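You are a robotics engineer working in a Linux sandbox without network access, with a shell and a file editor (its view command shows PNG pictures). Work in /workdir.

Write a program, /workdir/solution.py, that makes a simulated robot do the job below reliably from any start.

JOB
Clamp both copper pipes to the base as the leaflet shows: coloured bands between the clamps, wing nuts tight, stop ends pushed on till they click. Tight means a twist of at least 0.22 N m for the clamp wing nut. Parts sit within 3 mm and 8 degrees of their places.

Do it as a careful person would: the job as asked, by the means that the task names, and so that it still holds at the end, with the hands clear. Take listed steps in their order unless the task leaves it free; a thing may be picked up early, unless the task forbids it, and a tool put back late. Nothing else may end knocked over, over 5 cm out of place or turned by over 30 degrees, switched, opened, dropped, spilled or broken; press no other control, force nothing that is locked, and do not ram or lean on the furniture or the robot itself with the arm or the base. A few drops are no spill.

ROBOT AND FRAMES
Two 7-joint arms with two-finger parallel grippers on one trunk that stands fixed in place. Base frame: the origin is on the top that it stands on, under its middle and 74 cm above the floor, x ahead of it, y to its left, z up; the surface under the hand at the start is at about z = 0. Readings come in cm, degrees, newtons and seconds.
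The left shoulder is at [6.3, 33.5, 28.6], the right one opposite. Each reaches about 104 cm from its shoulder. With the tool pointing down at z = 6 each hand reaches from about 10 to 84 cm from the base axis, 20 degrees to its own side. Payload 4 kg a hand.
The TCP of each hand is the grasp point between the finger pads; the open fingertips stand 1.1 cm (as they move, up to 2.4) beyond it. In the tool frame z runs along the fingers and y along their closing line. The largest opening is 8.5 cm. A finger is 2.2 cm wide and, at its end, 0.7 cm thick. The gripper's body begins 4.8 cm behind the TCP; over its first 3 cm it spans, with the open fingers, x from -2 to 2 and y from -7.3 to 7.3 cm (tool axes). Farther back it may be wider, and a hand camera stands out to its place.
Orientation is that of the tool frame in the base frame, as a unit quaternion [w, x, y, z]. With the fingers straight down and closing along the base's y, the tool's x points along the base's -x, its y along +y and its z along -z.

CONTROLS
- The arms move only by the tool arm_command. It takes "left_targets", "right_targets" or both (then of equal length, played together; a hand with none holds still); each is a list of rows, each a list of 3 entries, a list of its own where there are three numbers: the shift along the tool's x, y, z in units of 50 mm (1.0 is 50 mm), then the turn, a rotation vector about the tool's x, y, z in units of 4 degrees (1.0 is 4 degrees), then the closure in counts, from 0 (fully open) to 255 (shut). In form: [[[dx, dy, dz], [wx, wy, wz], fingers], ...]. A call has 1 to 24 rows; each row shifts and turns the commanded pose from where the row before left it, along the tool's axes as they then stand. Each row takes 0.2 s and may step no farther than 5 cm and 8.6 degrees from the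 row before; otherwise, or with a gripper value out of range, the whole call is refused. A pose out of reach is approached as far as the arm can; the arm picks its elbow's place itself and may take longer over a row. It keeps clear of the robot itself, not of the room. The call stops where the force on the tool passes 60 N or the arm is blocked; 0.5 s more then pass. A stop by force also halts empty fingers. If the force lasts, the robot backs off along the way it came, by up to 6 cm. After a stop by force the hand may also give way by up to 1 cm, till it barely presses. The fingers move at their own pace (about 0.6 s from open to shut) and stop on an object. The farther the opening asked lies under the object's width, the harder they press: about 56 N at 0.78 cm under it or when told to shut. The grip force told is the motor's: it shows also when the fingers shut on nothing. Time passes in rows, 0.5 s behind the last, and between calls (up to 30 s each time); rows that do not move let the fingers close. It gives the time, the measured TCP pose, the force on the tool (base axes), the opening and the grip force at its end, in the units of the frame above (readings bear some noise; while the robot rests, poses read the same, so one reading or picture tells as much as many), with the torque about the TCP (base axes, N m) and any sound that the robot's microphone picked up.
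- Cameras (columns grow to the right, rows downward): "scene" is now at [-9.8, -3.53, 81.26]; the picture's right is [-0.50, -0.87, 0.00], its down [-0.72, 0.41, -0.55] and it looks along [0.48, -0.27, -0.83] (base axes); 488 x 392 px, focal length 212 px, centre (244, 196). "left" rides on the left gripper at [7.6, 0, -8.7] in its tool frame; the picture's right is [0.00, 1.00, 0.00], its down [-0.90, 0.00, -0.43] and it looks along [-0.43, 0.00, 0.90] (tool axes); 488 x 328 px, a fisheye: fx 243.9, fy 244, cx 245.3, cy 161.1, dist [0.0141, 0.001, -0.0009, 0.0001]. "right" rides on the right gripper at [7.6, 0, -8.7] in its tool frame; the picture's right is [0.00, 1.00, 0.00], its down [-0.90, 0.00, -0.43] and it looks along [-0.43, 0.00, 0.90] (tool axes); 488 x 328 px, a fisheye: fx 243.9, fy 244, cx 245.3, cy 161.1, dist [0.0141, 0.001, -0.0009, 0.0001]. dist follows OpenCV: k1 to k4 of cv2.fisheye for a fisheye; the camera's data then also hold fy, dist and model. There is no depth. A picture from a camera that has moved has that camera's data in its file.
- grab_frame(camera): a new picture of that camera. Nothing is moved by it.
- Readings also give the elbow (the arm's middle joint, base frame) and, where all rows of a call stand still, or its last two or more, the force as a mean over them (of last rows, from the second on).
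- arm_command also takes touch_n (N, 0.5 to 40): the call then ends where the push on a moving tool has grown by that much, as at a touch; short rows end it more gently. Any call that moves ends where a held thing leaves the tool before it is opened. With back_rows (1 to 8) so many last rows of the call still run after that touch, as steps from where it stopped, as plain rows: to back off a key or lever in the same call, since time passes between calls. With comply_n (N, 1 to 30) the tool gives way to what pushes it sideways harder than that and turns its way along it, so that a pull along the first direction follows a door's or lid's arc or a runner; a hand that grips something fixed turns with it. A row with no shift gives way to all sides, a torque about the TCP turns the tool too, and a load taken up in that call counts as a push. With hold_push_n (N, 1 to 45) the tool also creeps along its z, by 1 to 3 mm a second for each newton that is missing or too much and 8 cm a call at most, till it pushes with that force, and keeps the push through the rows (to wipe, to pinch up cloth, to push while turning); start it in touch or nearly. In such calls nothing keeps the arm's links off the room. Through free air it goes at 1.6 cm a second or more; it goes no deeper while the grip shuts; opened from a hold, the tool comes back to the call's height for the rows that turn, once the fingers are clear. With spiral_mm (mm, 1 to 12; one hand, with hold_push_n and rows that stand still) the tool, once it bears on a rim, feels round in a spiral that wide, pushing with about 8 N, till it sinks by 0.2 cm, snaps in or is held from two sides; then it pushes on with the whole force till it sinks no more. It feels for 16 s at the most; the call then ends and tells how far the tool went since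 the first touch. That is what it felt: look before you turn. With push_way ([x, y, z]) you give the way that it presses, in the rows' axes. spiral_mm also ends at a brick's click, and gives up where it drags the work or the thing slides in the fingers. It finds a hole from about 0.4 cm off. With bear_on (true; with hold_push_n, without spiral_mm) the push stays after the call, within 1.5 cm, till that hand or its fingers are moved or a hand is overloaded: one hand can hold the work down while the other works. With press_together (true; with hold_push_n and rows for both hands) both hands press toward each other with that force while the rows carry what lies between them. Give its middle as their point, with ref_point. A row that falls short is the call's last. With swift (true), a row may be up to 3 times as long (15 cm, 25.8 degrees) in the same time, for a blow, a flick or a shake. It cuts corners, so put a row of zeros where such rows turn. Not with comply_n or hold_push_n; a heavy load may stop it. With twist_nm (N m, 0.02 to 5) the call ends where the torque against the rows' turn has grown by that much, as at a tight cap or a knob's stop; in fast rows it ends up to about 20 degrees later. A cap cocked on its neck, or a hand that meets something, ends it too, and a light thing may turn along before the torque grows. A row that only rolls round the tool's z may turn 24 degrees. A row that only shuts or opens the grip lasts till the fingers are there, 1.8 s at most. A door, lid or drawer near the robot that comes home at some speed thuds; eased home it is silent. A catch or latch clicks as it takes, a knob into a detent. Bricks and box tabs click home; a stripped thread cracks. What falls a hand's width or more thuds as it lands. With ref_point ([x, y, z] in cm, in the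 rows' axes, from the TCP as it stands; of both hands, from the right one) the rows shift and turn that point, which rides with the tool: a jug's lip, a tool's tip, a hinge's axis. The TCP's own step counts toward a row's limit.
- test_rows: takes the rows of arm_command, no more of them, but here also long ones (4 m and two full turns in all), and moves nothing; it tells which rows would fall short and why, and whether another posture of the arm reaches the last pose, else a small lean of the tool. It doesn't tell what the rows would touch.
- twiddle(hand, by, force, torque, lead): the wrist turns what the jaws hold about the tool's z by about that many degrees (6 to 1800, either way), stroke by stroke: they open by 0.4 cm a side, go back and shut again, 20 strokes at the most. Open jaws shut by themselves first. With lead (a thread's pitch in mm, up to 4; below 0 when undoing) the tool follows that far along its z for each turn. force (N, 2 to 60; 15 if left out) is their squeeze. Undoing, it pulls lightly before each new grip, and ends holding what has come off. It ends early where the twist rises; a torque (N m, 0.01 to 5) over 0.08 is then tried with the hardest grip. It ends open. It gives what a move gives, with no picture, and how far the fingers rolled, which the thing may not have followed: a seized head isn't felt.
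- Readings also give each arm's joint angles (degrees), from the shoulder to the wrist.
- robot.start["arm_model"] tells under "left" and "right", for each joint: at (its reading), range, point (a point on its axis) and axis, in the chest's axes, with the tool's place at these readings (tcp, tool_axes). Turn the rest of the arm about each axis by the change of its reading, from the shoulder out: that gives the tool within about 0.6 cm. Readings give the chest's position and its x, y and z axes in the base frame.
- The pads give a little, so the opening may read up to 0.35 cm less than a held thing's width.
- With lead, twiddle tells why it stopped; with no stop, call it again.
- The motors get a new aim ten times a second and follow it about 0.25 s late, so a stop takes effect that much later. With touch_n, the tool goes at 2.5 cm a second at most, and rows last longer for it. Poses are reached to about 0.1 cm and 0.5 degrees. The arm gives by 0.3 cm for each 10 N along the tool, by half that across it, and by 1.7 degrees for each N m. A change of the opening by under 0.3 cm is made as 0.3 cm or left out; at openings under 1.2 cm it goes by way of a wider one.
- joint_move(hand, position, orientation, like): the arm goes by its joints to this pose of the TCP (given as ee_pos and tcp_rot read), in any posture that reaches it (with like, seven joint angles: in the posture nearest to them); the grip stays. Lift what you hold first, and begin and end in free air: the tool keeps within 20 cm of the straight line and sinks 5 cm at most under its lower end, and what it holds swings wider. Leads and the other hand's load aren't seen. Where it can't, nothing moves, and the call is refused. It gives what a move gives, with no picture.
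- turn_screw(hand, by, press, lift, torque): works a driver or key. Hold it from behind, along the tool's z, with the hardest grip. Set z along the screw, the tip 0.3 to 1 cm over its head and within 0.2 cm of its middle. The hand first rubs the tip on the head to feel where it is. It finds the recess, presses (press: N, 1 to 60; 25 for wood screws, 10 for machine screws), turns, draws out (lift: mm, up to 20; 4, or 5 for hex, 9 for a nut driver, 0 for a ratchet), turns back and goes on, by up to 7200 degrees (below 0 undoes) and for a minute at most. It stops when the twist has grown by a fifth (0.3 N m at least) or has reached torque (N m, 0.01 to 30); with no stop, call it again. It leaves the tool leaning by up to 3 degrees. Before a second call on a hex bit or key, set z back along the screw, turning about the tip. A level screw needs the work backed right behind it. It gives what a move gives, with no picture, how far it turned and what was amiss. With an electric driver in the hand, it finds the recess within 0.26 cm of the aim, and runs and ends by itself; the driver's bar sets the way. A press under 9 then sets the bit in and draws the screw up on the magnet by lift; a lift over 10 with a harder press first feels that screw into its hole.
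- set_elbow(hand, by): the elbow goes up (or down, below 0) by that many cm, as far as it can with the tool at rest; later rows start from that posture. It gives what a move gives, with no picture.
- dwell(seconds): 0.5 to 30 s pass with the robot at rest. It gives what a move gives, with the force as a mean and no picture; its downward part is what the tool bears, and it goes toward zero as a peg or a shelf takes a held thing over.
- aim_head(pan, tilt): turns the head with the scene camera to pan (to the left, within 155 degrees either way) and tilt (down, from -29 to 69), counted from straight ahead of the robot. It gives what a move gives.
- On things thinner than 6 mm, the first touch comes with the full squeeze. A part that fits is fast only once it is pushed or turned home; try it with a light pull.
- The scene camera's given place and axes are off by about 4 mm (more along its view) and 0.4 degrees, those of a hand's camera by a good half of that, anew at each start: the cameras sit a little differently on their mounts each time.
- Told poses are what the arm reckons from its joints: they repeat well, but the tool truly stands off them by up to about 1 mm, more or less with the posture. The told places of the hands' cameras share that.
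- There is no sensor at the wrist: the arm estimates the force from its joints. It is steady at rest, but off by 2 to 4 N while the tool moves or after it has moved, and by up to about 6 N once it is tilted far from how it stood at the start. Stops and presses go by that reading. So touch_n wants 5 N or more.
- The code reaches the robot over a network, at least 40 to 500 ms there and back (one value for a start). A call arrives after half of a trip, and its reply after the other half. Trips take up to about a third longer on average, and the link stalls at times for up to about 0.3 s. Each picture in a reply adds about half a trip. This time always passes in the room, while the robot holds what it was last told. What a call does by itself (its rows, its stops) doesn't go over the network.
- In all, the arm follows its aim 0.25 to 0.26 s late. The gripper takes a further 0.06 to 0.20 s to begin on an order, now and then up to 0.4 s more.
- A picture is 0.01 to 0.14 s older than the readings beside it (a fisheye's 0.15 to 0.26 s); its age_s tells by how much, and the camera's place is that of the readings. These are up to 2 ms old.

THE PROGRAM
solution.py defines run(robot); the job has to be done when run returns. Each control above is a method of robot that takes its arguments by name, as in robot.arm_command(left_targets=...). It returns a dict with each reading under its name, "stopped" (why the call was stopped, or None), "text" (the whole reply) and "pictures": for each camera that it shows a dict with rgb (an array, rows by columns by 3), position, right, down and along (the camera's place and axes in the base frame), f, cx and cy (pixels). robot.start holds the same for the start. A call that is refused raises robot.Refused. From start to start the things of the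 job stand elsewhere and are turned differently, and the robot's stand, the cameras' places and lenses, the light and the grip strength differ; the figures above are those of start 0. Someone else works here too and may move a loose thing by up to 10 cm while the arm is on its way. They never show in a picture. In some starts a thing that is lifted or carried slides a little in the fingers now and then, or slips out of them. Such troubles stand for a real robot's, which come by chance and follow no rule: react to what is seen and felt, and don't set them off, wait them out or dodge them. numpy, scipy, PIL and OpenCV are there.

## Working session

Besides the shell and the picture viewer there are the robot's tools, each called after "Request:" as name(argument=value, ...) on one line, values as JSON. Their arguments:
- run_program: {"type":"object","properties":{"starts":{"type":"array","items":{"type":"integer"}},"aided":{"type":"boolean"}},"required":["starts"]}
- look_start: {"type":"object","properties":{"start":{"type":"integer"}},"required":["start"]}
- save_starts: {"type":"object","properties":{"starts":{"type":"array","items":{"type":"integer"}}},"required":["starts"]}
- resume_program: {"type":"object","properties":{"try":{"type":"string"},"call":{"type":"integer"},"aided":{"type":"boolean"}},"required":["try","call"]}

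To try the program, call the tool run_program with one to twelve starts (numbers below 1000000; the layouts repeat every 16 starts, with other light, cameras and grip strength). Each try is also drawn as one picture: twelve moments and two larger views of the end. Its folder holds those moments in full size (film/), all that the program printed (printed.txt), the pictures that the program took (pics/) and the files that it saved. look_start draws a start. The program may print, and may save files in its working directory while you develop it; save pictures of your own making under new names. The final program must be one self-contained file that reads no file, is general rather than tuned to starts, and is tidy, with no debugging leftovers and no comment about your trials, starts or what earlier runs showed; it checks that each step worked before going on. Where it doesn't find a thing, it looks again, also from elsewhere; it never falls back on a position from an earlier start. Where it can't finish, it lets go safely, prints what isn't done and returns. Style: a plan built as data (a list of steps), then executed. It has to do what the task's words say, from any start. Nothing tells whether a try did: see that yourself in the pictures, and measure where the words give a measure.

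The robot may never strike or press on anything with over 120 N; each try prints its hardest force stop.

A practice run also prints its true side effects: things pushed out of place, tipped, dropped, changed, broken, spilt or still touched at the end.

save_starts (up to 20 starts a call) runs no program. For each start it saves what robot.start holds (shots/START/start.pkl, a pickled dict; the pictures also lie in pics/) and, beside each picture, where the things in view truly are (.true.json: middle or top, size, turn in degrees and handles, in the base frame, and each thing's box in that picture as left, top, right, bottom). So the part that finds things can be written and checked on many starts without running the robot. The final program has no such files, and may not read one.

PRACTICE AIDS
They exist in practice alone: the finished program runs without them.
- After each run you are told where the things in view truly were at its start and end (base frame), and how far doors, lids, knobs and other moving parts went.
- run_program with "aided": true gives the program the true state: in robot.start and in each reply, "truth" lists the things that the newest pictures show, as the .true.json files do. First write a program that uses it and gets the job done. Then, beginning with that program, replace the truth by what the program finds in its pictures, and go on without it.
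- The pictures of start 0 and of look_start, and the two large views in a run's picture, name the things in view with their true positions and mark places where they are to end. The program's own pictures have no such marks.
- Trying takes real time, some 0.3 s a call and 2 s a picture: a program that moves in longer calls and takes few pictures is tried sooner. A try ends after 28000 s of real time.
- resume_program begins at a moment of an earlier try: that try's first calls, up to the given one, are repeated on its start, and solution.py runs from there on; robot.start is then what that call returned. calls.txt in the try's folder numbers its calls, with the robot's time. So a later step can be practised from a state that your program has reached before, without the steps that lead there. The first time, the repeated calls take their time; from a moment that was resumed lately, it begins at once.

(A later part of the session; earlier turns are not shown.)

```bash
cd /workdir && ls -la src dev && wc -l src/* && cat src/a_geometry.py src/b_shapes.py
```

```text
dev:
total 204
drwxr-xr-x 2 agent agent 4096 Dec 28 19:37 .
drwxr-xr-x 9 agent agent 4096 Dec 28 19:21 ..
-rw-r--r-- 1 agent agent  864 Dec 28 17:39 cal0.npy
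-rw-r--r-- 1 agent agent 1189 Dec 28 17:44 cal2.pkl
-rw-r--r-- 1 agent agent 3301 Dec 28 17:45 cal4.pkl
-rw-r--r-- 1 agent agent 2724 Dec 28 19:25 d1.py
-rw-r--r-- 1 agent agent  801 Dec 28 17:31 e1.py
-rw-r--r-- 1 agent agent  667 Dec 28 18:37 e10.py
-rw-r--r-- 1 agent agent  741 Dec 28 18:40 e11.py
-rw-r--r-- 1 agent agent  840 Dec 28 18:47 e12.py
-rw-r--r-- 1 agent agent 1240 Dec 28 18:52 e13.py
-rw-r--r-- 1 agent agent  891 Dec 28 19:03 e14.py
-rw-r--r-- 1 agent agent 2206 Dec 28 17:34 e2.py
-rw-r--r-- 1 agent agent 1002 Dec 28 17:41 e3.py
-rw-r--r-- 1 agent agent 1682 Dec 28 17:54 e4.py
-rw-r--r-- 1 agent agent  815 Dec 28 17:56 e4b.py
-rw-r--r-- 1 agent agent  945 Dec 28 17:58 e4c.py
-rw-r--r-- 1 agent agent  780 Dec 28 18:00 e5.py
-rw-r--r-- 1 agent agent  926 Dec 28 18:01 e6.py
-rw-r--r-- 1 agent agent 2817 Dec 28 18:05 e7.py
-rw-r--r-- 1 agent agent 1741 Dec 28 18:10 e8.py
-rw-r--r-- 1 agent agent  395 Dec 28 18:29 e9.py
-rw-r--r-- 1 agent agent 1490 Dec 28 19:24 fake.py
-rw-r--r-- 1 agent agent 8325 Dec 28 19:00 k0.py
-rw-r--r-- 1 agent agent 4647 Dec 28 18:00 k1.py
-rw-r--r-- 1 agent agent 1828 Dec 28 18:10 k2.py
-rw-r--r-- 1 agent agent 2500 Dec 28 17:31 lib0.py
-rw-r--r-- 1 agent agent  923 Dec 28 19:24 log.py
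-rw-r--r-- 1 agent agent  457 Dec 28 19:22 m0.pkl
-rw-r--r-- 1 agent agent 1783 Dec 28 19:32 mm.pkl
-rw-r--r-- 1 agent agent 1494 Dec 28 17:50 model.py
-rw-r--r-- 1 agent agent 1526 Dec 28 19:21 ov.py
-rw-r--r-- 1 agent agent 1533 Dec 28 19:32 t1.py
-rw-r--r-- 1 agent agent 1719 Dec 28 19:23 t2.py
-rw-r--r-- 1 agent agent 2510 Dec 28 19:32 t3.py
-rw-r--r-- 1 agent agent 1769 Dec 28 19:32 t4.py
-rw-r--r-- 1 agent agent 2873 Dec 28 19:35 t5.py
-rw-r--r-- 1 agent agent 1114 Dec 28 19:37 t6.py
-rw-r--r-- 1 agent agent 1787 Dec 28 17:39 t_cal.py
-rw-r--r-- 1 agent agent 1861 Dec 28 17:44 t_cal2.py
-rw-r--r-- 1 agent agent  942 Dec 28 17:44 t_cal3.py
-rw-r--r-- 1 agent agent 1511 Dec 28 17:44 t_cal4.py
-rw-r--r-- 1 agent agent 1281 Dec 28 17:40 t_fin.py
-rw-r--r-- 1 agent agent 2090 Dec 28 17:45 t_fin2.py
-rw-r--r-- 1 agent agent  845 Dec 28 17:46 t_fin3.py
-rw-r--r-- 1 agent agent 1160 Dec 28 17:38 t_rect.py
-rw-r--r-- 1 agent agent 1574 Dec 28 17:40 t_rect2.py
-rw-r--r-- 1 agent agent 2892 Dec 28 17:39 vis0.py

src:
total 92
drwxr-xr-x 2 agent agent  4096 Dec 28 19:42 .
drwxr-xr-x 9 agent agent  4096 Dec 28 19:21 ..
-rw-r--r-- 1 agent agent  1907 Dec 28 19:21 a_geometry.py
-rw-r--r-- 1 agent agent 10497 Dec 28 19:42 b_shapes.py
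-rw-r--r-- 1 agent agent  8820 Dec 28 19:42 c_view.py
-rw-r--r-- 1 agent agent  9694 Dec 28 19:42 d_find.py
-rw-r--r-- 1 agent agent 14055 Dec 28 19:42 e_arm.py
-rw-r--r-- 1 agent agent  5695 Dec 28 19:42 f_bench.py
-rw-r--r-- 1 agent agent 16792 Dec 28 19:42 g_handle.py
   69 src/a_geometry.py
  239 src/b_shapes.py
  169 src/c_view.py
  177 src/d_find.py
  279 src/e_arm.py
  108 src/f_bench.py
  347 src/g_handle.py
 1388 total
"""Clamp two copper pipes to their base as the leaflet shows.

The hand cameras find the parts and measure them against shape models. The job is a
list of steps (make_plan); each step fetches a part, fits it and checks the result.
Lengths are in cm, angles in degrees, forces in N; poses are 4 x 4 matrices.
"""
import itertools
from dataclasses import dataclass

import cv2
import numpy as np
from scipy import ndimage
from scipy.spatial import ConvexHull, cKDTree
from scipy.spatial.transform import Rotation


# ---------------------------------------------------------------- geometry

X, Y, Z = np.eye(3)
inv = np.linalg.inv


def length(vectors):
    return np.linalg.norm(vectors, axis=-1)


def unit(vectors):
    vectors = np.asarray(vectors, float)
    return vectors / (length(vectors)[..., None] + 1e-12)


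def wrap(angle, period=360.0):
    return (angle + period / 2) % period - period / 2


def pose(shift=(0, 0, 0), turn=(0, 0, 0)):
    """The pose with this shift and rotation vector (or a stack of such poses)."""
    rotation = Rotation.from_rotvec(np.radians(turn)).as_matrix()
    result = np.zeros(np.broadcast_shapes(np.shape(shift), np.shape(turn))[:-1] + (4, 4))
    result[..., :3, :3], result[..., :3, 3], result[..., 3, 3] = rotation, shift, 1
    return result


def turned(x=0.0, y=0.0, z=0.0):
    return pose(turn=(x, y, z))


def raised(frame, height):
    return pose(Z * height) @ frame


def turn_of(frame):
    return np.degrees(Rotation.from_matrix(frame[..., :3, :3]).as_rotvec())


def apply(frame, points):
    return points @ np.swapaxes(frame[..., :3, :3], -1, -2) + frame[..., None, :3, 3]


def apart(first, second):
    """Distance and angle between two poses."""
    return length(first[..., :3, 3] - second[..., :3, 3]), length(turn_of(inv(first) @ second))


def grid(*axes):
    return np.array(list(itertools.product(*axes)), float)


DOWN = turned(y=180)


# ---------------------------------------------------------------- shapes of the things

WOOD, GREY, GREEN, RED, BLUE, COPPER, BRASS, DARK = range(8)


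class Convex:
    """The hull of outlines (corners, height) stacked along an axis. `axes` names their two axes, then that one."""

    numbers = itertools.count(1)

    def __init__(self, layers, tone, axes='xyz'):
        corners = np.array([(*corner, height) for outline, height in layers for corner in outline])
        planes = np.unique(ConvexHull(corners).equations.round(5), axis=0)
        faces = np.array([next(self.numbers) for _ in planes])
        if len(layers[0][0]) > 8:
            sides = np.abs(planes[:, 2]) < 0.9
            faces[sides] = faces[sides][0]
        order = [axes.index(axis) for axis in 'xyz']
        self.corners, self.normals, self.offsets = corners[:, order], planes[:, order], planes[:, 3]
        self.faces = faces * 8 + tone

    def span(self, origin, rays):
        """Nearness (1 / distance) and face where each ray enters, and where it leaves."""
        gap = self.normals @ origin + self.offsets
        scaled = -self.normals / np.where(np.abs(gap) < 1e-6, -1e-6, gap)[:, None]
        outside, rows = gap >= 1e-6, np.arange(len(rays))
        if not outside.any():
            return np.zeros((4, len(rays)), int)
        front, rear = rays @ scaled[outside].T, rays @ scaled[~outside].T
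        first, last = front.argmin(1), rear.argmax(1)
        return front[rows, first], self.faces[outside][first], rear[rows, last], self.faces[~outside][last]


def prism(outline, low, high, tone, axes='xyz'):
    return Convex([(outline, low), (outline, high)], tone, axes)


def circle(radius, centre=(0, 0), sides=20):
    angles = (np.arange(sides) + 0.5) * 2 * np.pi / sides
    return np.stack([np.cos(angles), np.sin(angles)], 1) * radius / np.cos(np.pi / sides) + centre


def block(x, y, low, high, tone):
    return prism(grid((-x, x), (-y, y)), low, high, tone)


class Shape:
    """A union of solids, each a convex body followed by those that are cut out of it."""

    def __init__(self, *solids):
        self.solids = solids
        self.corners = np.vstack([solid[0].corners for solid in solids])
        self.low, self.high = self.corners.min(0), self.corners.max(0)

    def cast(self, origin, rays):
        """Nearness and face of the first hit of each ray; both are 0 for a miss."""
        nearness, faces = np.zeros(len(rays)), np.zeros(len(rays), int)
        for body, *cuts in self.solids:
            near, face, far, _ = body.span(origin, rays)
            rows = np.flatnonzero(near > np.maximum(far, 0))
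            near, face = near[rows], face[rows]
            for enter, _, leave, wall in [cut.span(origin, rays[rows]) for cut in cuts] * 2:
                hollow = (enter >= near) & (near > leave)
                near, face = np.where(hollow, leave, near), np.where(hollow, wall, face)
            hit = near > np.maximum(far[rows], nearness[rows])
            nearness[rows[hit]], faces[rows[hit]] = near[hit], face[hit]
        return nearness, faces


STUD_Y, STUD_TOP, BASE_TOP = 6.0, 5.6, 0.8
GROOVE_X, PIPE_Z = 1.85, 2.62
BARE_END, BRASS_END = 16.4, 12.2


def arrow(side, tone):
    shaft = grid((4.515, 5.021), (-2.42, 7.56))
    head = np.array([(3.967, -2.416), (5.569, -2.416), (4.768, -7.5)])
    return [[prism(side * outline, BASE_TOP - 0.01, BASE_TOP + 0.004, tone)] for outline in (shaft, head)]


def wing(side):
    outline = np.array([(0.7, 0.15), (1.15, 0.25), (1.9, 1.05), (1.95, 1.85), (1.55, 2.2), (1.1, 1.95), (0.65, 0.9)])
    return [prism(outline * (side, 1), -0.15, 0.15, GREY, 'yzx')]


def pipe_shape(band):
    """The origin is the middle of the band; x runs to the bare end."""
    pieces = [(1.1, 3, BARE_END, COPPER), (1.12, -3, 3, band), (1.1, -9.9, -3, COPPER), (1.25, -BRASS_END, -9.9, BRASS)]
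    return Shape(*[[prism(circle(radius), low, high, tone, 'yzx')] for radius, low, high, tone in pieces])


BASE_SHAPE = Shape([block(5.8, 10, 0, BASE_TOP, GREY)], *arrow(1, BLUE), *arrow(-1, RED),
                   *[[prism(circle(0.4, (0, y)), BASE_TOP, STUD_TOP, GREY)] for y in (-STUD_Y, STUD_Y)])
SHELL_SHAPE = Shape([block(1.5, 3.35, -0.9, 0.9, GREEN), prism(circle(0.475), -1, 1, DARK),
                     *[prism(circle(1.13, (y, 0.95)), -2, 2, GREEN, 'yzx') for y in (-GROOVE_X, GROOVE_X)]])
PLATE_SHAPE = Shape([block(1.5, 3.75, -0.5, 0.5, GREY), block(2, 3.45, -1, 0.2, GREY), prism(circle(0.5), -1, 1, GREY)])
NUT_SHAPE = Shape([Convex([(circle(0.8), 0), (circle(0.7), 1)], GREY), prism(circle(0.43), -1, 2, GREY)], wing(1), wing(-1))
SOCKET = prism(circle(1.15), -2, 0.8, GREY, 'yzx')
CAP_SHAPE = Shape([Convex([(circle(r, sides=8), x) for r, x in ((1.53, -1.4), (1.53, 1.2), (1.32, 1.4))], GREY, 'yzx'), SOCKET],
                  [prism(circle(1.47), -1.5, -1.4, GREY, 'yzx'), SOCKET])

COLUMNS = ((4.9, (6, 33), 34), (4.9, (6, -33), 34), (5.6, (0, 0), 9))
TRUNK_SHAPE = Shape(*[[prism(circle(radius, centre), 0, height, GREY)] for radius, centre, height in COLUMNS],
                    [prism(grid((-6, 8), (-3, 3)), 6, 13, DARK)])


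def tip_reach(opening):
    """How far the fingertips stand beyond the TCP."""
    return float(np.interp(opening, (0, 1.8, 3.5, 5.2, 7.0, 8.5), (2.43, 2.43, 2.33, 2.05, 1.6, 1.1)))


def gripper_shape(opening):
    """What the gripper hides from its own camera, in the tool frame."""
    y, z = opening / 2, tip_reach(opening) - 0.15
    finger = np.array([(y - 0.03, z), (y + 0.85, z), (y + 1.6, z - 3.4), (y - 0.03, z - 4)])
    links = np.array([(y, z - 4.1), (y + 3.3, z - 4.4), (4.2 + y / 2, -8), (0.6, -8)])
    return Shape([block(2.6, 4.2, -12, -6.8, DARK)],
                 *[[prism(outline * (side, 1), -half, half, DARK, 'yzx')]
                   for outline, half in ((finger, 1.1), (links, 1.9)) for side in (-1, 1)])


# ---------------------------------------------------------------- kinds of parts

@dataclass(eq=False)
class Grasp:
    """A tool pose in a part's frame and the width between the fingers."""
    tool: np.ndarray
    width: float
    penalty: float
    final: bool


def grasps(rest, width, centre, depth, leans=(0, -15, 15, -30, 30, -45, 45), floor=0.2, final=30, penalty=0):
    """Grasps from above, closing along y, on a part that lies on the table at the pose `rest`.

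    The fingertips reach `depth` past `centre` but stay `floor` over the table. Up to a lean of
    `final` degrees the part can be fitted with them.
    """
    found = []
    for lean, half_turn in itertools.product(leans, (0, 180)):
        tool = pose(centre) @ turned(y=lean) @ DOWN @ turned(z=half_turn)
        reach = min(depth, (centre[2] - floor - abs(tool[2, 0])) / -tool[2, 2])
        tool = inv(rest) @ tool @ pose(Z * (reach - tip_reach(width)))
        found.append(Grasp(tool, width, penalty + 0.8 * abs(lean), abs(lean) <= final))
    return found


@dataclass(eq=False)
class Kind:
    """How a kind of part looks, lies on the table and is held.

    `tipping` lists further poses in which it may be let go, each with the rest that it then tips into.
    """
    name: str
    shape: Shape
    tone: int
    area: tuple
    rests: list
    symmetries: list
    grasps: list
    tipping: tuple = ()


@dataclass(eq=False)
class Part:
    kind: Kind
    pose: np.ndarray
    score: float = 1.0

    @property
    def centre(self):
        return self.pose[:3, 3]

    @property
    def corners(self):
        return apply(self.pose, self.kind.shape.corners)

    def nearest_rest(self):
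        """The way to lie on the table that takes the least turning."""
        ups = [(self.pose @ symmetry)[2, :3] for symmetry in self.kind.symmetries]
        return min(self.kind.rests[::-1], key=lambda rest: length(rest[2, :3] - ups).min())

    def spheres(self):
        """A row of spheres (x, y, z, radius) that hold the part."""
        low, high = self.kind.shape.low, self.kind.shape.high
        along = np.eye(3)[np.argmax(high - low)] * (high - low)
        centres = (low + high) / 2 + np.linspace(-0.45, 0.45, int(length(along) / 2.5) + 1)[:, None] * along
        return [(*centre, length(high - low - along) / 2) for centre in apply(self.pose, centres)]


def lying(shape, *turns):
    """Poses in which the shape, turned by each of these rotation vectors, stands on the table."""
    return [raised(frame, -apply(frame, shape.corners)[:, 2].min()) for frame in pose(turn=turns)]


HALF_TURN = [np.eye(4), turned(z=180)]


def slab_kind(name, shape, tone, area):
    """Shells and plates: held by their ends, or by their sides to be moved or turned over."""
    rests = lying(shape, (0, 0, 0), (0, 180, 0), (0, 90, 0))
    width, span, _ = shape.high - shape.low
    holds = []
    for rest in rests:
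        holds += grasps(rest, span, rest[:3, 3], 0.55)
    for rest in rests[:2]:
        holds += grasps(turned(z=90) @ rest, width, rest[:3, 3], 0.4, (0, -25, 25), final=-1, penalty=10)
    return Kind(name, shape, tone, area, rests, HALF_TURN, holds)


def pipe_kind(name, band):
    rests = [pose(Z * 1.9), pose(Z * 1.2)]
    return Kind(name, pipe_shape(band), band, (5, 22), rests, [np.eye(4)], grasps(rests[0], 2.2, Z * 1.9, 0.55, (0, -15, 15)))


def nut_kind():
    """A nut that lies on its side is stood up first: taken at a lean by the fingers' corners and turned."""
    upright, fallen, leaning = lying(NUT_SHAPE, (0, 0, 0), (0, 113, 0), (0, 20, 0))
    wings = apply(fallen, np.array([[0, 0, 1.45]]))[0]
    holds = grasps(upright, 3.9, Z * 1.45, 0.95, (0, -15, 15), final=0)
    holds += grasps(fallen, 3.9, wings, 0.4, (0, -15, 15), floor=0.1, final=-1)
    holds += grasps(fallen, 3.9, wings + (-0.56, 0, 0.47), 0.3, (40,), floor=0.12, final=-1)
    return Kind('wing nut', NUT_SHAPE, GREY, (1.2, 9), [upright, fallen], HALF_TURN, holds, ((leaning, upright),))


def cap_kind():
    rests = lying(CAP_SHAPE, (0, 0, 0), (0, 90, 0), (0, -90, 0))
    holds = [hold for rest in rests for hold in grasps(rest, 3.05, rest[:3, 3], 1.0, final=15)]
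    return Kind('stop end', CAP_SHAPE, GREY, (6, 19), rests, [turned(x=45 * i) for i in range(8)], holds)


BASE = Kind('base', BASE_SHAPE, GREY, (170, 330), [np.eye(4)], [np.eye(4)], [])
SHELL = slab_kind('clamp shell', SHELL_SHAPE, GREEN, (7, 34))
PLATE = slab_kind('cover plate', PLATE_SHAPE, GREY, (4, 36))
RED_PIPE, BLUE_PIPE = pipe_kind('red pipe', RED), pipe_kind('blue pipe', BLUE)
NUT, CAP = nut_kind(), cap_kind()
LOOSE_KINDS = (SHELL, PLATE, RED_PIPE, BLUE_PIPE, NUT, CAP)
```

```bash
cd /workdir && cat src/c_view.py src/d_find.py
```

```text
# ---------------------------------------------------------------- pictures and model fitting

def sample(image, pixels):
    flat = pixels.reshape(-1, pixels.shape[-2], 2).astype(np.float32)
    values = cv2.remap(image, flat[..., 0], flat[..., 1], cv2.INTER_CUBIC)
    return values.reshape(pixels.shape[:-1] + image.shape[2:])


class View:
    """A picture of a hand's fisheye camera. `mount` corrects the camera's told pose."""

    def __init__(self, picture, tool, opening, mount):
        self.rgb = picture['rgb'].astype(np.float32)
        self.size = np.array(self.rgb.shape[1::-1])
        self.focal = np.array([picture['f'], picture['fy']])
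        self.centre = np.array([picture['cx'], picture['cy']])
        self.warp = [*picture['dist'][::-1], 1]
        axes = np.transpose([picture['right'], picture['down'], picture['along']])
        self.told = pose(picture['position'], turn_of(axes))
        self.camera = self.told @ mount
        self.tool = tool
        self.gripper = (gripper_shape(opening), tool)

    def project(self, points, camera=None):
        local = apply(inv(self.camera if camera is None else camera), points)
        radius = length(local[..., :2]) + 1e-9
        angle = np.arctan2(radius, local[..., 2])
        scale = angle * np.polyval(self.warp, angle ** 2) / radius
        return local[..., :2] * scale[..., None] * self.focal + self.centre

    def rays(self, pixels):
        flat = (pixels - self.centre) / self.focal
        radius = angle = length(flat) + 1e-9
        for _ in range(3):
            angle = radius / np.polyval(self.warp, angle ** 2)
        local = np.concatenate([flat * (np.sin(angle) / radius)[..., None], np.cos(angle)[..., None]], -1)
        return local @ self.camera[:3, :3].T

    def on_level(self, pixels, height):
        """Where the pixels' rays meet a level plane."""
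        rays, eye = self.rays(pixels), self.camera[:3, 3]
        return eye + rays * ((height - eye[2]) / np.minimum(rays[..., 2], -1e-3))[..., None]

    def inside(self, pixels, border=4):
        """Whether the pixels lie in the picture and short of its black corners."""
        in_frame = ((pixels >= border) & (pixels < self.size - border)).all(-1)
        return in_frame & (length((pixels - self.centre) / self.focal) < 1.04)

    def cast(self, rays, things):
        """Nearness, face and index of the first of the things (shape, pose) that each ray meets."""
        hits = [shape.cast(inv(frame)[:3] @ self.camera[:, 3], rays @ frame[:3, :3]) for shape, frame in things]
        nearness, faces = (np.array(values) for values in zip(*hits))
        first, rows = nearness.argmax(0), np.arange(len(rays))
        return nearness[first, rows], faces[first, rows], first

    def window(self, pixels, count, margin=3):
        """A grid of at most about `count` pixels over the given ones, and its spacing."""
        low = np.clip(pixels.min(0) - margin, 0, self.size - 3)
        high = np.clip(pixels.max(0) + margin, low + 2, self.size - 1)
        step = max(0.7, np.sqrt(np.prod(high - low) / count))
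        return np.stack(np.meshgrid(*(np.arange(a, b, step) for a, b in zip(low, high))), -1), step


class Outline:
    """The edges that a shape at a pose shows in a view: points of the shape and their normals in the picture."""

    def __init__(self, view, shape, frame, others=()):
        self.view = view
        things = [(shape, frame), view.gripper, *others]

        def probe(pixels):
            nearness, faces, first = view.cast(view.rays(pixels), things)
            return nearness, np.where(first == 0, faces, -1)

        window, step = view.window(view.project(apply(frame, shape.corners)), 9000)
        labels = probe(window.reshape(-1, 2))[1].reshape(window.shape[:2])
        across, down = labels[:, :-1] != labels[:, 1:], labels[:-1] != labels[1:]
        ends = np.array([np.vstack([window[:, :-1][across], window[:-1][down]]),
                         np.vstack([window[:, 1:][across], window[1:][down]])])
        first = np.r_[labels[:, :-1][across], labels[:-1][down]]
        rows = np.arange(len(first))
        for _ in range(5):
            middle = ends.mean(0)
            ends[(probe(middle)[1] != first).astype(int), rows] = middle
        nearness, labels = (values.reshape(2, -1) for values in probe(ends.reshape(-1, 2)))
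        front = nearness.argmax(0)
        pixels = ends.mean(0)
        keep = (labels[front, rows] > 0) & view.inside(pixels)
        pixels, nearness, labels = pixels[keep], nearness.max(0)[keep], np.sort(labels, 0)[:, keep]

        # An edge's direction is that in which its neighbours between the same two faces lie.
        near = cKDTree(np.c_[pixels, labels.T * 100]).query_ball_point(np.c_[pixels, labels.T * 100], 2.6 * step)
        places = pixels @ (1, 1j)
        spokes = [(places[group] - place) ** 2 for group, place in zip(near, places)]
        heading = np.array([spoke.sum() / (np.abs(spoke).sum() + 1e-9) for spoke in spokes])
        keep = np.flatnonzero(np.abs(heading) > 0.8)
        stride = 1 + len(keep) // 400
        keep = keep[np.argsort(places[keep])][::stride]
        self.spacing = step * stride
        angle = np.angle(heading[keep]) / 2
        self.normals = np.stack([-np.sin(angle), np.cos(angle)], 1)
        self.points = apply(inv(frame), view.camera[:3, 3] + view.rays(pixels[keep]) / nearness[keep, None])

    def project(self, frame, camera=None):
        return self.view.project(apply(frame, self.points), camera)

    def contrast(self, pixels, image, width=0.6):
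        return length(sample(image, pixels + width * self.normals) - sample(image, pixels - width * self.normals))

    def strength(self, frames, blur=1.0):
        """How much edge the picture shows along the outline, for each of a stack of poses."""
        contrast = self.contrast(self.project(frames), cv2.GaussianBlur(self.view.rgb, (0, 0), blur), blur)
        return (contrast ** 2 / (contrast ** 2 + 25 ** 2)).mean(-1)

    def seek(self, pixels, reach):
        """The picture's edges within reach of the pixels along the normals, and which were found."""
        offsets = np.arange(-reach - 0.25, reach + 0.3, 0.25)
        lines = pixels + offsets[:, None, None] * self.normals
        along = self.normals[:, ::-1] * (1, -1)
        contrast = sum(self.contrast(lines + side * along, self.view.rgb) for side in (-0.8, 0, 0.8)) / 3
        before, at, after = contrast[:-2], contrast[1:-1], contrast[2:]
        merit = at * (at >= before) * (at > after) * np.exp(-0.5 * (offsets[1:-1, None] / reach) ** 2)
        best = merit.argmax(0), np.arange(len(pixels))
        bend = np.minimum(before[best] - 2 * at[best] + after[best], -1e-6)
        shift = offsets[1:-1][best[0]] + np.clip(0.125 * (before[best] - after[best]) / bend, -0.25, 0.25)
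        return pixels + shift[:, None] * self.normals, merit[best] > 7

    def support(self, frame):
        """The share of the outline that has an edge of the picture right on it."""
        return self.seek(self.project(frame), 1.0)[1].sum() / max(len(self.points), 1)


def nudged(frame, change, axes=np.eye(4)):
    """The pose after a shift and a turn about its own origin, both given in `axes`."""
    change = np.asarray(change, float)
    origin = pose(frame[:3, 3], turn_of(axes))
    return origin @ pose(change[..., :3], change[..., 3:6]) @ inv(origin) @ frame


def fit(outlines, frame, spread, axes=np.eye(4), reaches=(3, 2, 1.5)):
    """Lay outlines onto their pictures' edges.

    Returns the change of the pose (see nudged) and of the cameras' mount, six numbers each;
    `spread` tells how large each may be expected to be.
    """
    spread = np.r_[spread, np.zeros(12 - len(spread))]
    free = np.flatnonzero(spread)
    change = np.zeros(12)

    def project(values):
        mount = pose(values[6:9], values[9:])
        return [outline.project(nudged(frame, values, axes), outline.view.camera @ mount) for outline in outlines]

    normals = np.vstack([outline.normals for outline in outlines])
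    for reach in reaches:
        pixels = project(change)
        edges, found = map(np.concatenate, zip(*[o.seek(p, reach) for o, p in zip(outlines, pixels)]))
        pixels = np.vstack(pixels)
        slopes = np.array([((np.vstack(project(change + 0.01 * np.eye(12)[i])) - pixels) * normals).sum(1) * 100
                           for i in free]).T
        miss, step = ((edges - pixels) * normals).sum(1), np.zeros(len(free))
        for _ in range(8):
            weights = found / (1 + ((miss - slopes @ step) / (0.25 * reach)) ** 2)
            matrix = (slopes.T * weights) @ slopes + np.diag(spread[free] ** -2.0)
            step = np.linalg.solve(matrix, (slopes.T * weights) @ miss - change[free] / spread[free] ** 2)
        change[free] += step
    return change


# ---------------------------------------------------------------- finding parts

def tones_of(rgb):
    """Each pixel's tone, judged against the wood around it."""
    red, green, blue = np.moveaxis(cv2.GaussianBlur(rgb, (0, 0), 0.6) + 4, -1, 0)
    traits = np.stack([(red - blue) / (red + blue), (red - green) / (red + green), np.log(red + green)], -1)
    wood = ((traits > (0.12, 0.01, 5)) & (traits < (0.45, 0.16, 7))).all(-1)
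    for _ in range(2):
        usual = np.median(traits[wood], 0) if wood.any() else np.zeros(3)
        wood = (np.abs(traits - usual) < (0.08, 0.04, 0.4)).all(-1)
    weighted = cv2.blur(np.dstack([traits * wood[..., None], wood]).astype(np.float32), (55, 55))
    local = (weighted[..., :3] + 0.02 * usual) / (weighted[..., 3:] + 0.02)
    warmer, redder, lighter = np.moveaxis(traits - local, -1, 0)
    glare = (red > 250) & (traits[..., 0] > 0.4 * usual[0])
    tones = np.full(red.shape, WOOD, np.uint8)
    tones[(warmer + 0.17 * np.minimum(lighter, 0) < -0.09) & ~glare] = GREY
    tones[(redder > 0.08) & (warmer > 0.08)] = COPPER
    tones[(warmer > 0.2) & (redder < 0.07)] = BRASS
    tones[(lighter < -1.2) & (tones != COPPER)] = DARK
    tones[(green > 1.15 * red) & (green > 1.12 * blue)] = GREEN
    tones[(blue > 1.5 * red) & (blue > 1.15 * green)] = BLUE
    tones[(red > 1.9 * green) & (green < 1.4 * blue)] = RED
    return tones


def tone_credit():
    """What a pixel counts, by the tone expected (row) and the tone seen (column)."""
    credit = 0.5 + 0.5 * np.eye(8)
    credit[DARK] = credit[:, DARK] = credit[RED, COPPER] = 1
    credit[RED, (GREY, BLUE, DARK)] = credit[BLUE, (GREY, RED, COPPER, DARK)] = -0.5
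    credit[WOOD] = credit[:, WOOD] = 0
    return credit


CREDIT = tone_credit()


def grown(mask, pixels):
    size = 2 * int(round(pixels)) + 1
    return cv2.dilate(mask.astype(np.uint8), cv2.getStructuringElement(cv2.MORPH_ELLIPSE, (size, size))) > 0


class Finder:
    """Recognises parts that lie on the table in a view. `known` things (shape, pose) are masked out."""

    def __init__(self, view, known=()):
        self.view, self.known = view, list(known)
        self.tones = tones_of(view.rgb)
        rows, columns = np.indices(self.tones.shape)
        self.pixels = np.stack([columns, rows], -1).astype(float)
        coarse = self.pixels[1::3, 1::3]
        hidden = view.cast(view.rays(coarse.reshape(-1, 2)), [view.gripper, *known])[1].reshape(coarse.shape[:2]) > 0
        hidden = cv2.resize(hidden.astype(np.uint8), tuple(view.size), interpolation=cv2.INTER_NEAREST)
        self.seen = view.inside(self.pixels, 1) & ~grown(hidden, 2)

    def blobs(self, tone):
        """Patches of a tone: their mask, place and area on the table."""
        mask = self.tones == tone
        if tone == GREY:
            mask = (mask | (self.tones == DARK)) & ~grown((self.tones == GREEN) | (self.tones == BLUE), 2)
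        mask &= self.seen
        labels, _ = ndimage.label(ndimage.binary_fill_holes(grown(mask, 1)), np.ones((3, 3)))
        for label in np.flatnonzero(np.bincount(labels[mask], minlength=1) > 20):
            blob = ndimage.binary_fill_holes((labels == label) & mask)
            middle = self.pixels[blob].mean(0)
            place, right, below = self.view.on_level(middle + [(0, 0), (1, 0), (0, 1)], 1.0)
            yield blob, place, blob.sum() * length(np.cross(right - place, below - place))

    def parts(self, kinds, near, within):
        """The parts of these kinds that lie within a distance of a place."""
        found = []
        for tone in {kind.tone for kind in kinds}:
            for blob, place, area in self.blobs(tone):
                if length(place[:2] - near[:2]) < within:
                    guesses = [guess for kind in kinds if kind.tone == tone and kind.area[0] < area < kind.area[1]
                               for guess in self.guesses(kind, blob)]
                    found += self.best(guesses, blob)
        return found

    def overlap(self, kind, frame, blob, pixels):
        """How well the silhouette covers the blob (0 to 1), the share of it in sight and the pixels of its own tone."""
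        tones = self.view.cast(self.view.rays(pixels), [(kind.shape, frame)])[1] % 8
        at = tuple(np.round(pixels[:, ::-1]).astype(int).T)
        seen, shown = self.seen[at], tones != WOOD
        match = CREDIT[tones, self.tones[at]][seen].sum() / max((seen & (shown | blob[at])).sum(), 1)
        return match, seen[shown].sum() / max(shown.sum(), 1), pixels[seen & (tones == kind.tone)]

    def guesses(self, kind, blob):
        """For each way to lie and each heading: the part laid over the blob."""
        view, middle = self.view, self.pixels[blob].mean(0)
        ground = view.on_level(self.pixels[blob], 1.0)[:, :2]
        axis = np.linalg.eigh(np.cov(ground.T))[1][:, 1]
        step = 90 if kind.shape.high[:2].max() > 8 else 15
        headings = np.degrees(np.arctan2(axis[1], axis[0])) + np.arange(0, 360, step)
        for rest, heading in itertools.product(kind.rests, headings):
            level = apply(rest, kind.shape.corners)[:, 2].mean()
            frame = pose(view.on_level(middle, level) * (1, 1, 0), Z * heading) @ rest
            for _ in range(2):
                corners = np.vstack([view.project(apply(frame, kind.shape.corners)), self.pixels[blob][::7]])
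                match, _, own = self.overlap(kind, frame, blob, view.window(corners, 90 * step / 2)[0].reshape(-1, 2))
                if len(own):
                    frame = pose(view.on_level(middle, level) - view.on_level(own.mean(0), level)) @ frame
            yield Part(kind, frame, match)

    def best(self, guesses, blob):
        """Fit the likeliest guesses to the edges; returns a list of the best, or an empty one."""
        tried, rated = [], []
        guesses = sorted(guesses, key=lambda guess: -guess.score)
        for guess in guesses:
            if guess.score < max(0.35, guesses[0].score - 0.15) or len(tried) == 8:
                break
            if any(other.kind is guess.kind and apart(other.pose, guess.pose @ symmetry)[1] < 25
                   and abs(other.centre[2] - guess.centre[2]) < 0.3 for other in tried for symmetry in guess.kind.symmetries):
                continue
            tried.append(guess)
            rated.append(self.rate(guess, blob))
        merit, part = max(rated, key=lambda pair: pair[0], default=(0, None))
        return [part] if merit > 0 else []

    def rate(self, guess, blob):
        view, shape, frame = self.view, guess.kind.shape, guess.pose
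        for reaches in ((3, 2), (1.5, 1.5)):
            outline = Outline(view, shape, frame, self.known)
            if len(outline.points) < 12:
                return 0, guess
            frame = nudged(frame, fit([outline], frame, (0.3, 0.3, 0.02, 0.2, 0.2, 6), reaches=reaches), np.eye(4))
        corners = np.vstack([view.project(apply(frame, shape.corners)), self.pixels[blob][::7]])
        pixels = view.window(corners, 5000, 6)[0].reshape(-1, 2)
        match, in_sight, _ = self.overlap(guess.kind, frame, blob, pixels)
        at = tuple(np.round(pixels[:, ::-1]).astype(int).T)
        wood = (self.tones[at] == WOOD)[self.seen[at]].mean()
        if match < 0.38 or in_sight < 0.6 or wood < 0.2:
            return 0, guess
        edges = (outline.strength(frame, 0.6) - 0.3) * len(outline.points) * outline.spacing / np.sqrt(blob.sum())
        score = in_sight * (match + outline.support(frame)) / 2
        return match + 0.06 * edges, Part(guess.kind, socket_checked(view, frame) if guess.kind is CAP else frame, score)


def socket_checked(view, frame):
    """A stop end's pose, turned round if the end in sight proves to be the other one."""
    eye = apply(inv(frame), view.camera[None, :3, 3])[0]
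    end, across = np.sign(eye[0]), np.linspace(-1.2, 1.2, 25)
    if unit(eye - 1.42 * end * X)[0] * end < 0.2:
        return frame
    spots = grid([1.42 * end], across, across)
    spots = spots[length(spots[:, 1:] * (1, 1.35)) < 1.21]
    light = np.log(np.maximum(sample(view.rgb, view.project(apply(frame, spots))).sum(-1), 0) + 10)
    terms = np.c_[spots, spots[:, 2] ** 2]
    plain = np.std(light - terms @ np.linalg.lstsq(terms, light, rcond=None)[0]) < 0.06
    return frame if plain == (end > 0) else frame @ turned(z=180)


def track(view, shape, frame, ranges, spread, others=(), axes=None):
    """Find a shape near a pose by its edges. Returns its pose and the share of its outline that is borne out.

    `ranges` holds, for the three shifts and the three turns (in `axes`, else the shape's own),
    how far to search to either side and in what steps.
    """
    axes = frame if axes is None else axes
    outline = Outline(view, shape, frame, others)
    if len(outline.points) < 20:
        return frame, 0.0
    changes = grid(*[np.arange(-round(far / step), round(far / step) + 1) * step if far else [0] for far, step in ranges])
    scale = view.focal[0] / length(frame[:3, 3] - view.camera[:3, 3])
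    blur = max(1.0, 0.5 * scale * max(step for _, step in ranges[:3]))
    merit = np.concatenate([outline.strength(nudged(frame, changes[i:i + 2000], axes), blur)
                            for i in range(0, len(changes), 2000)])
    merit -= 0.02 * length(changes / np.maximum([far for far, _ in ranges], 1e-6))
    frame = nudged(frame, changes[merit.argmax()], axes)
    for reaches in ((2 * blur + 1, blur + 1), (1.5, 1.5)):
        outline = Outline(view, shape, frame, others)
        if len(outline.points) < 20:
            return frame, 0.0
        frame = nudged(frame, fit([outline], frame, spread, axes=axes, reaches=reaches), axes)
    return frame, outline.support(frame)
```

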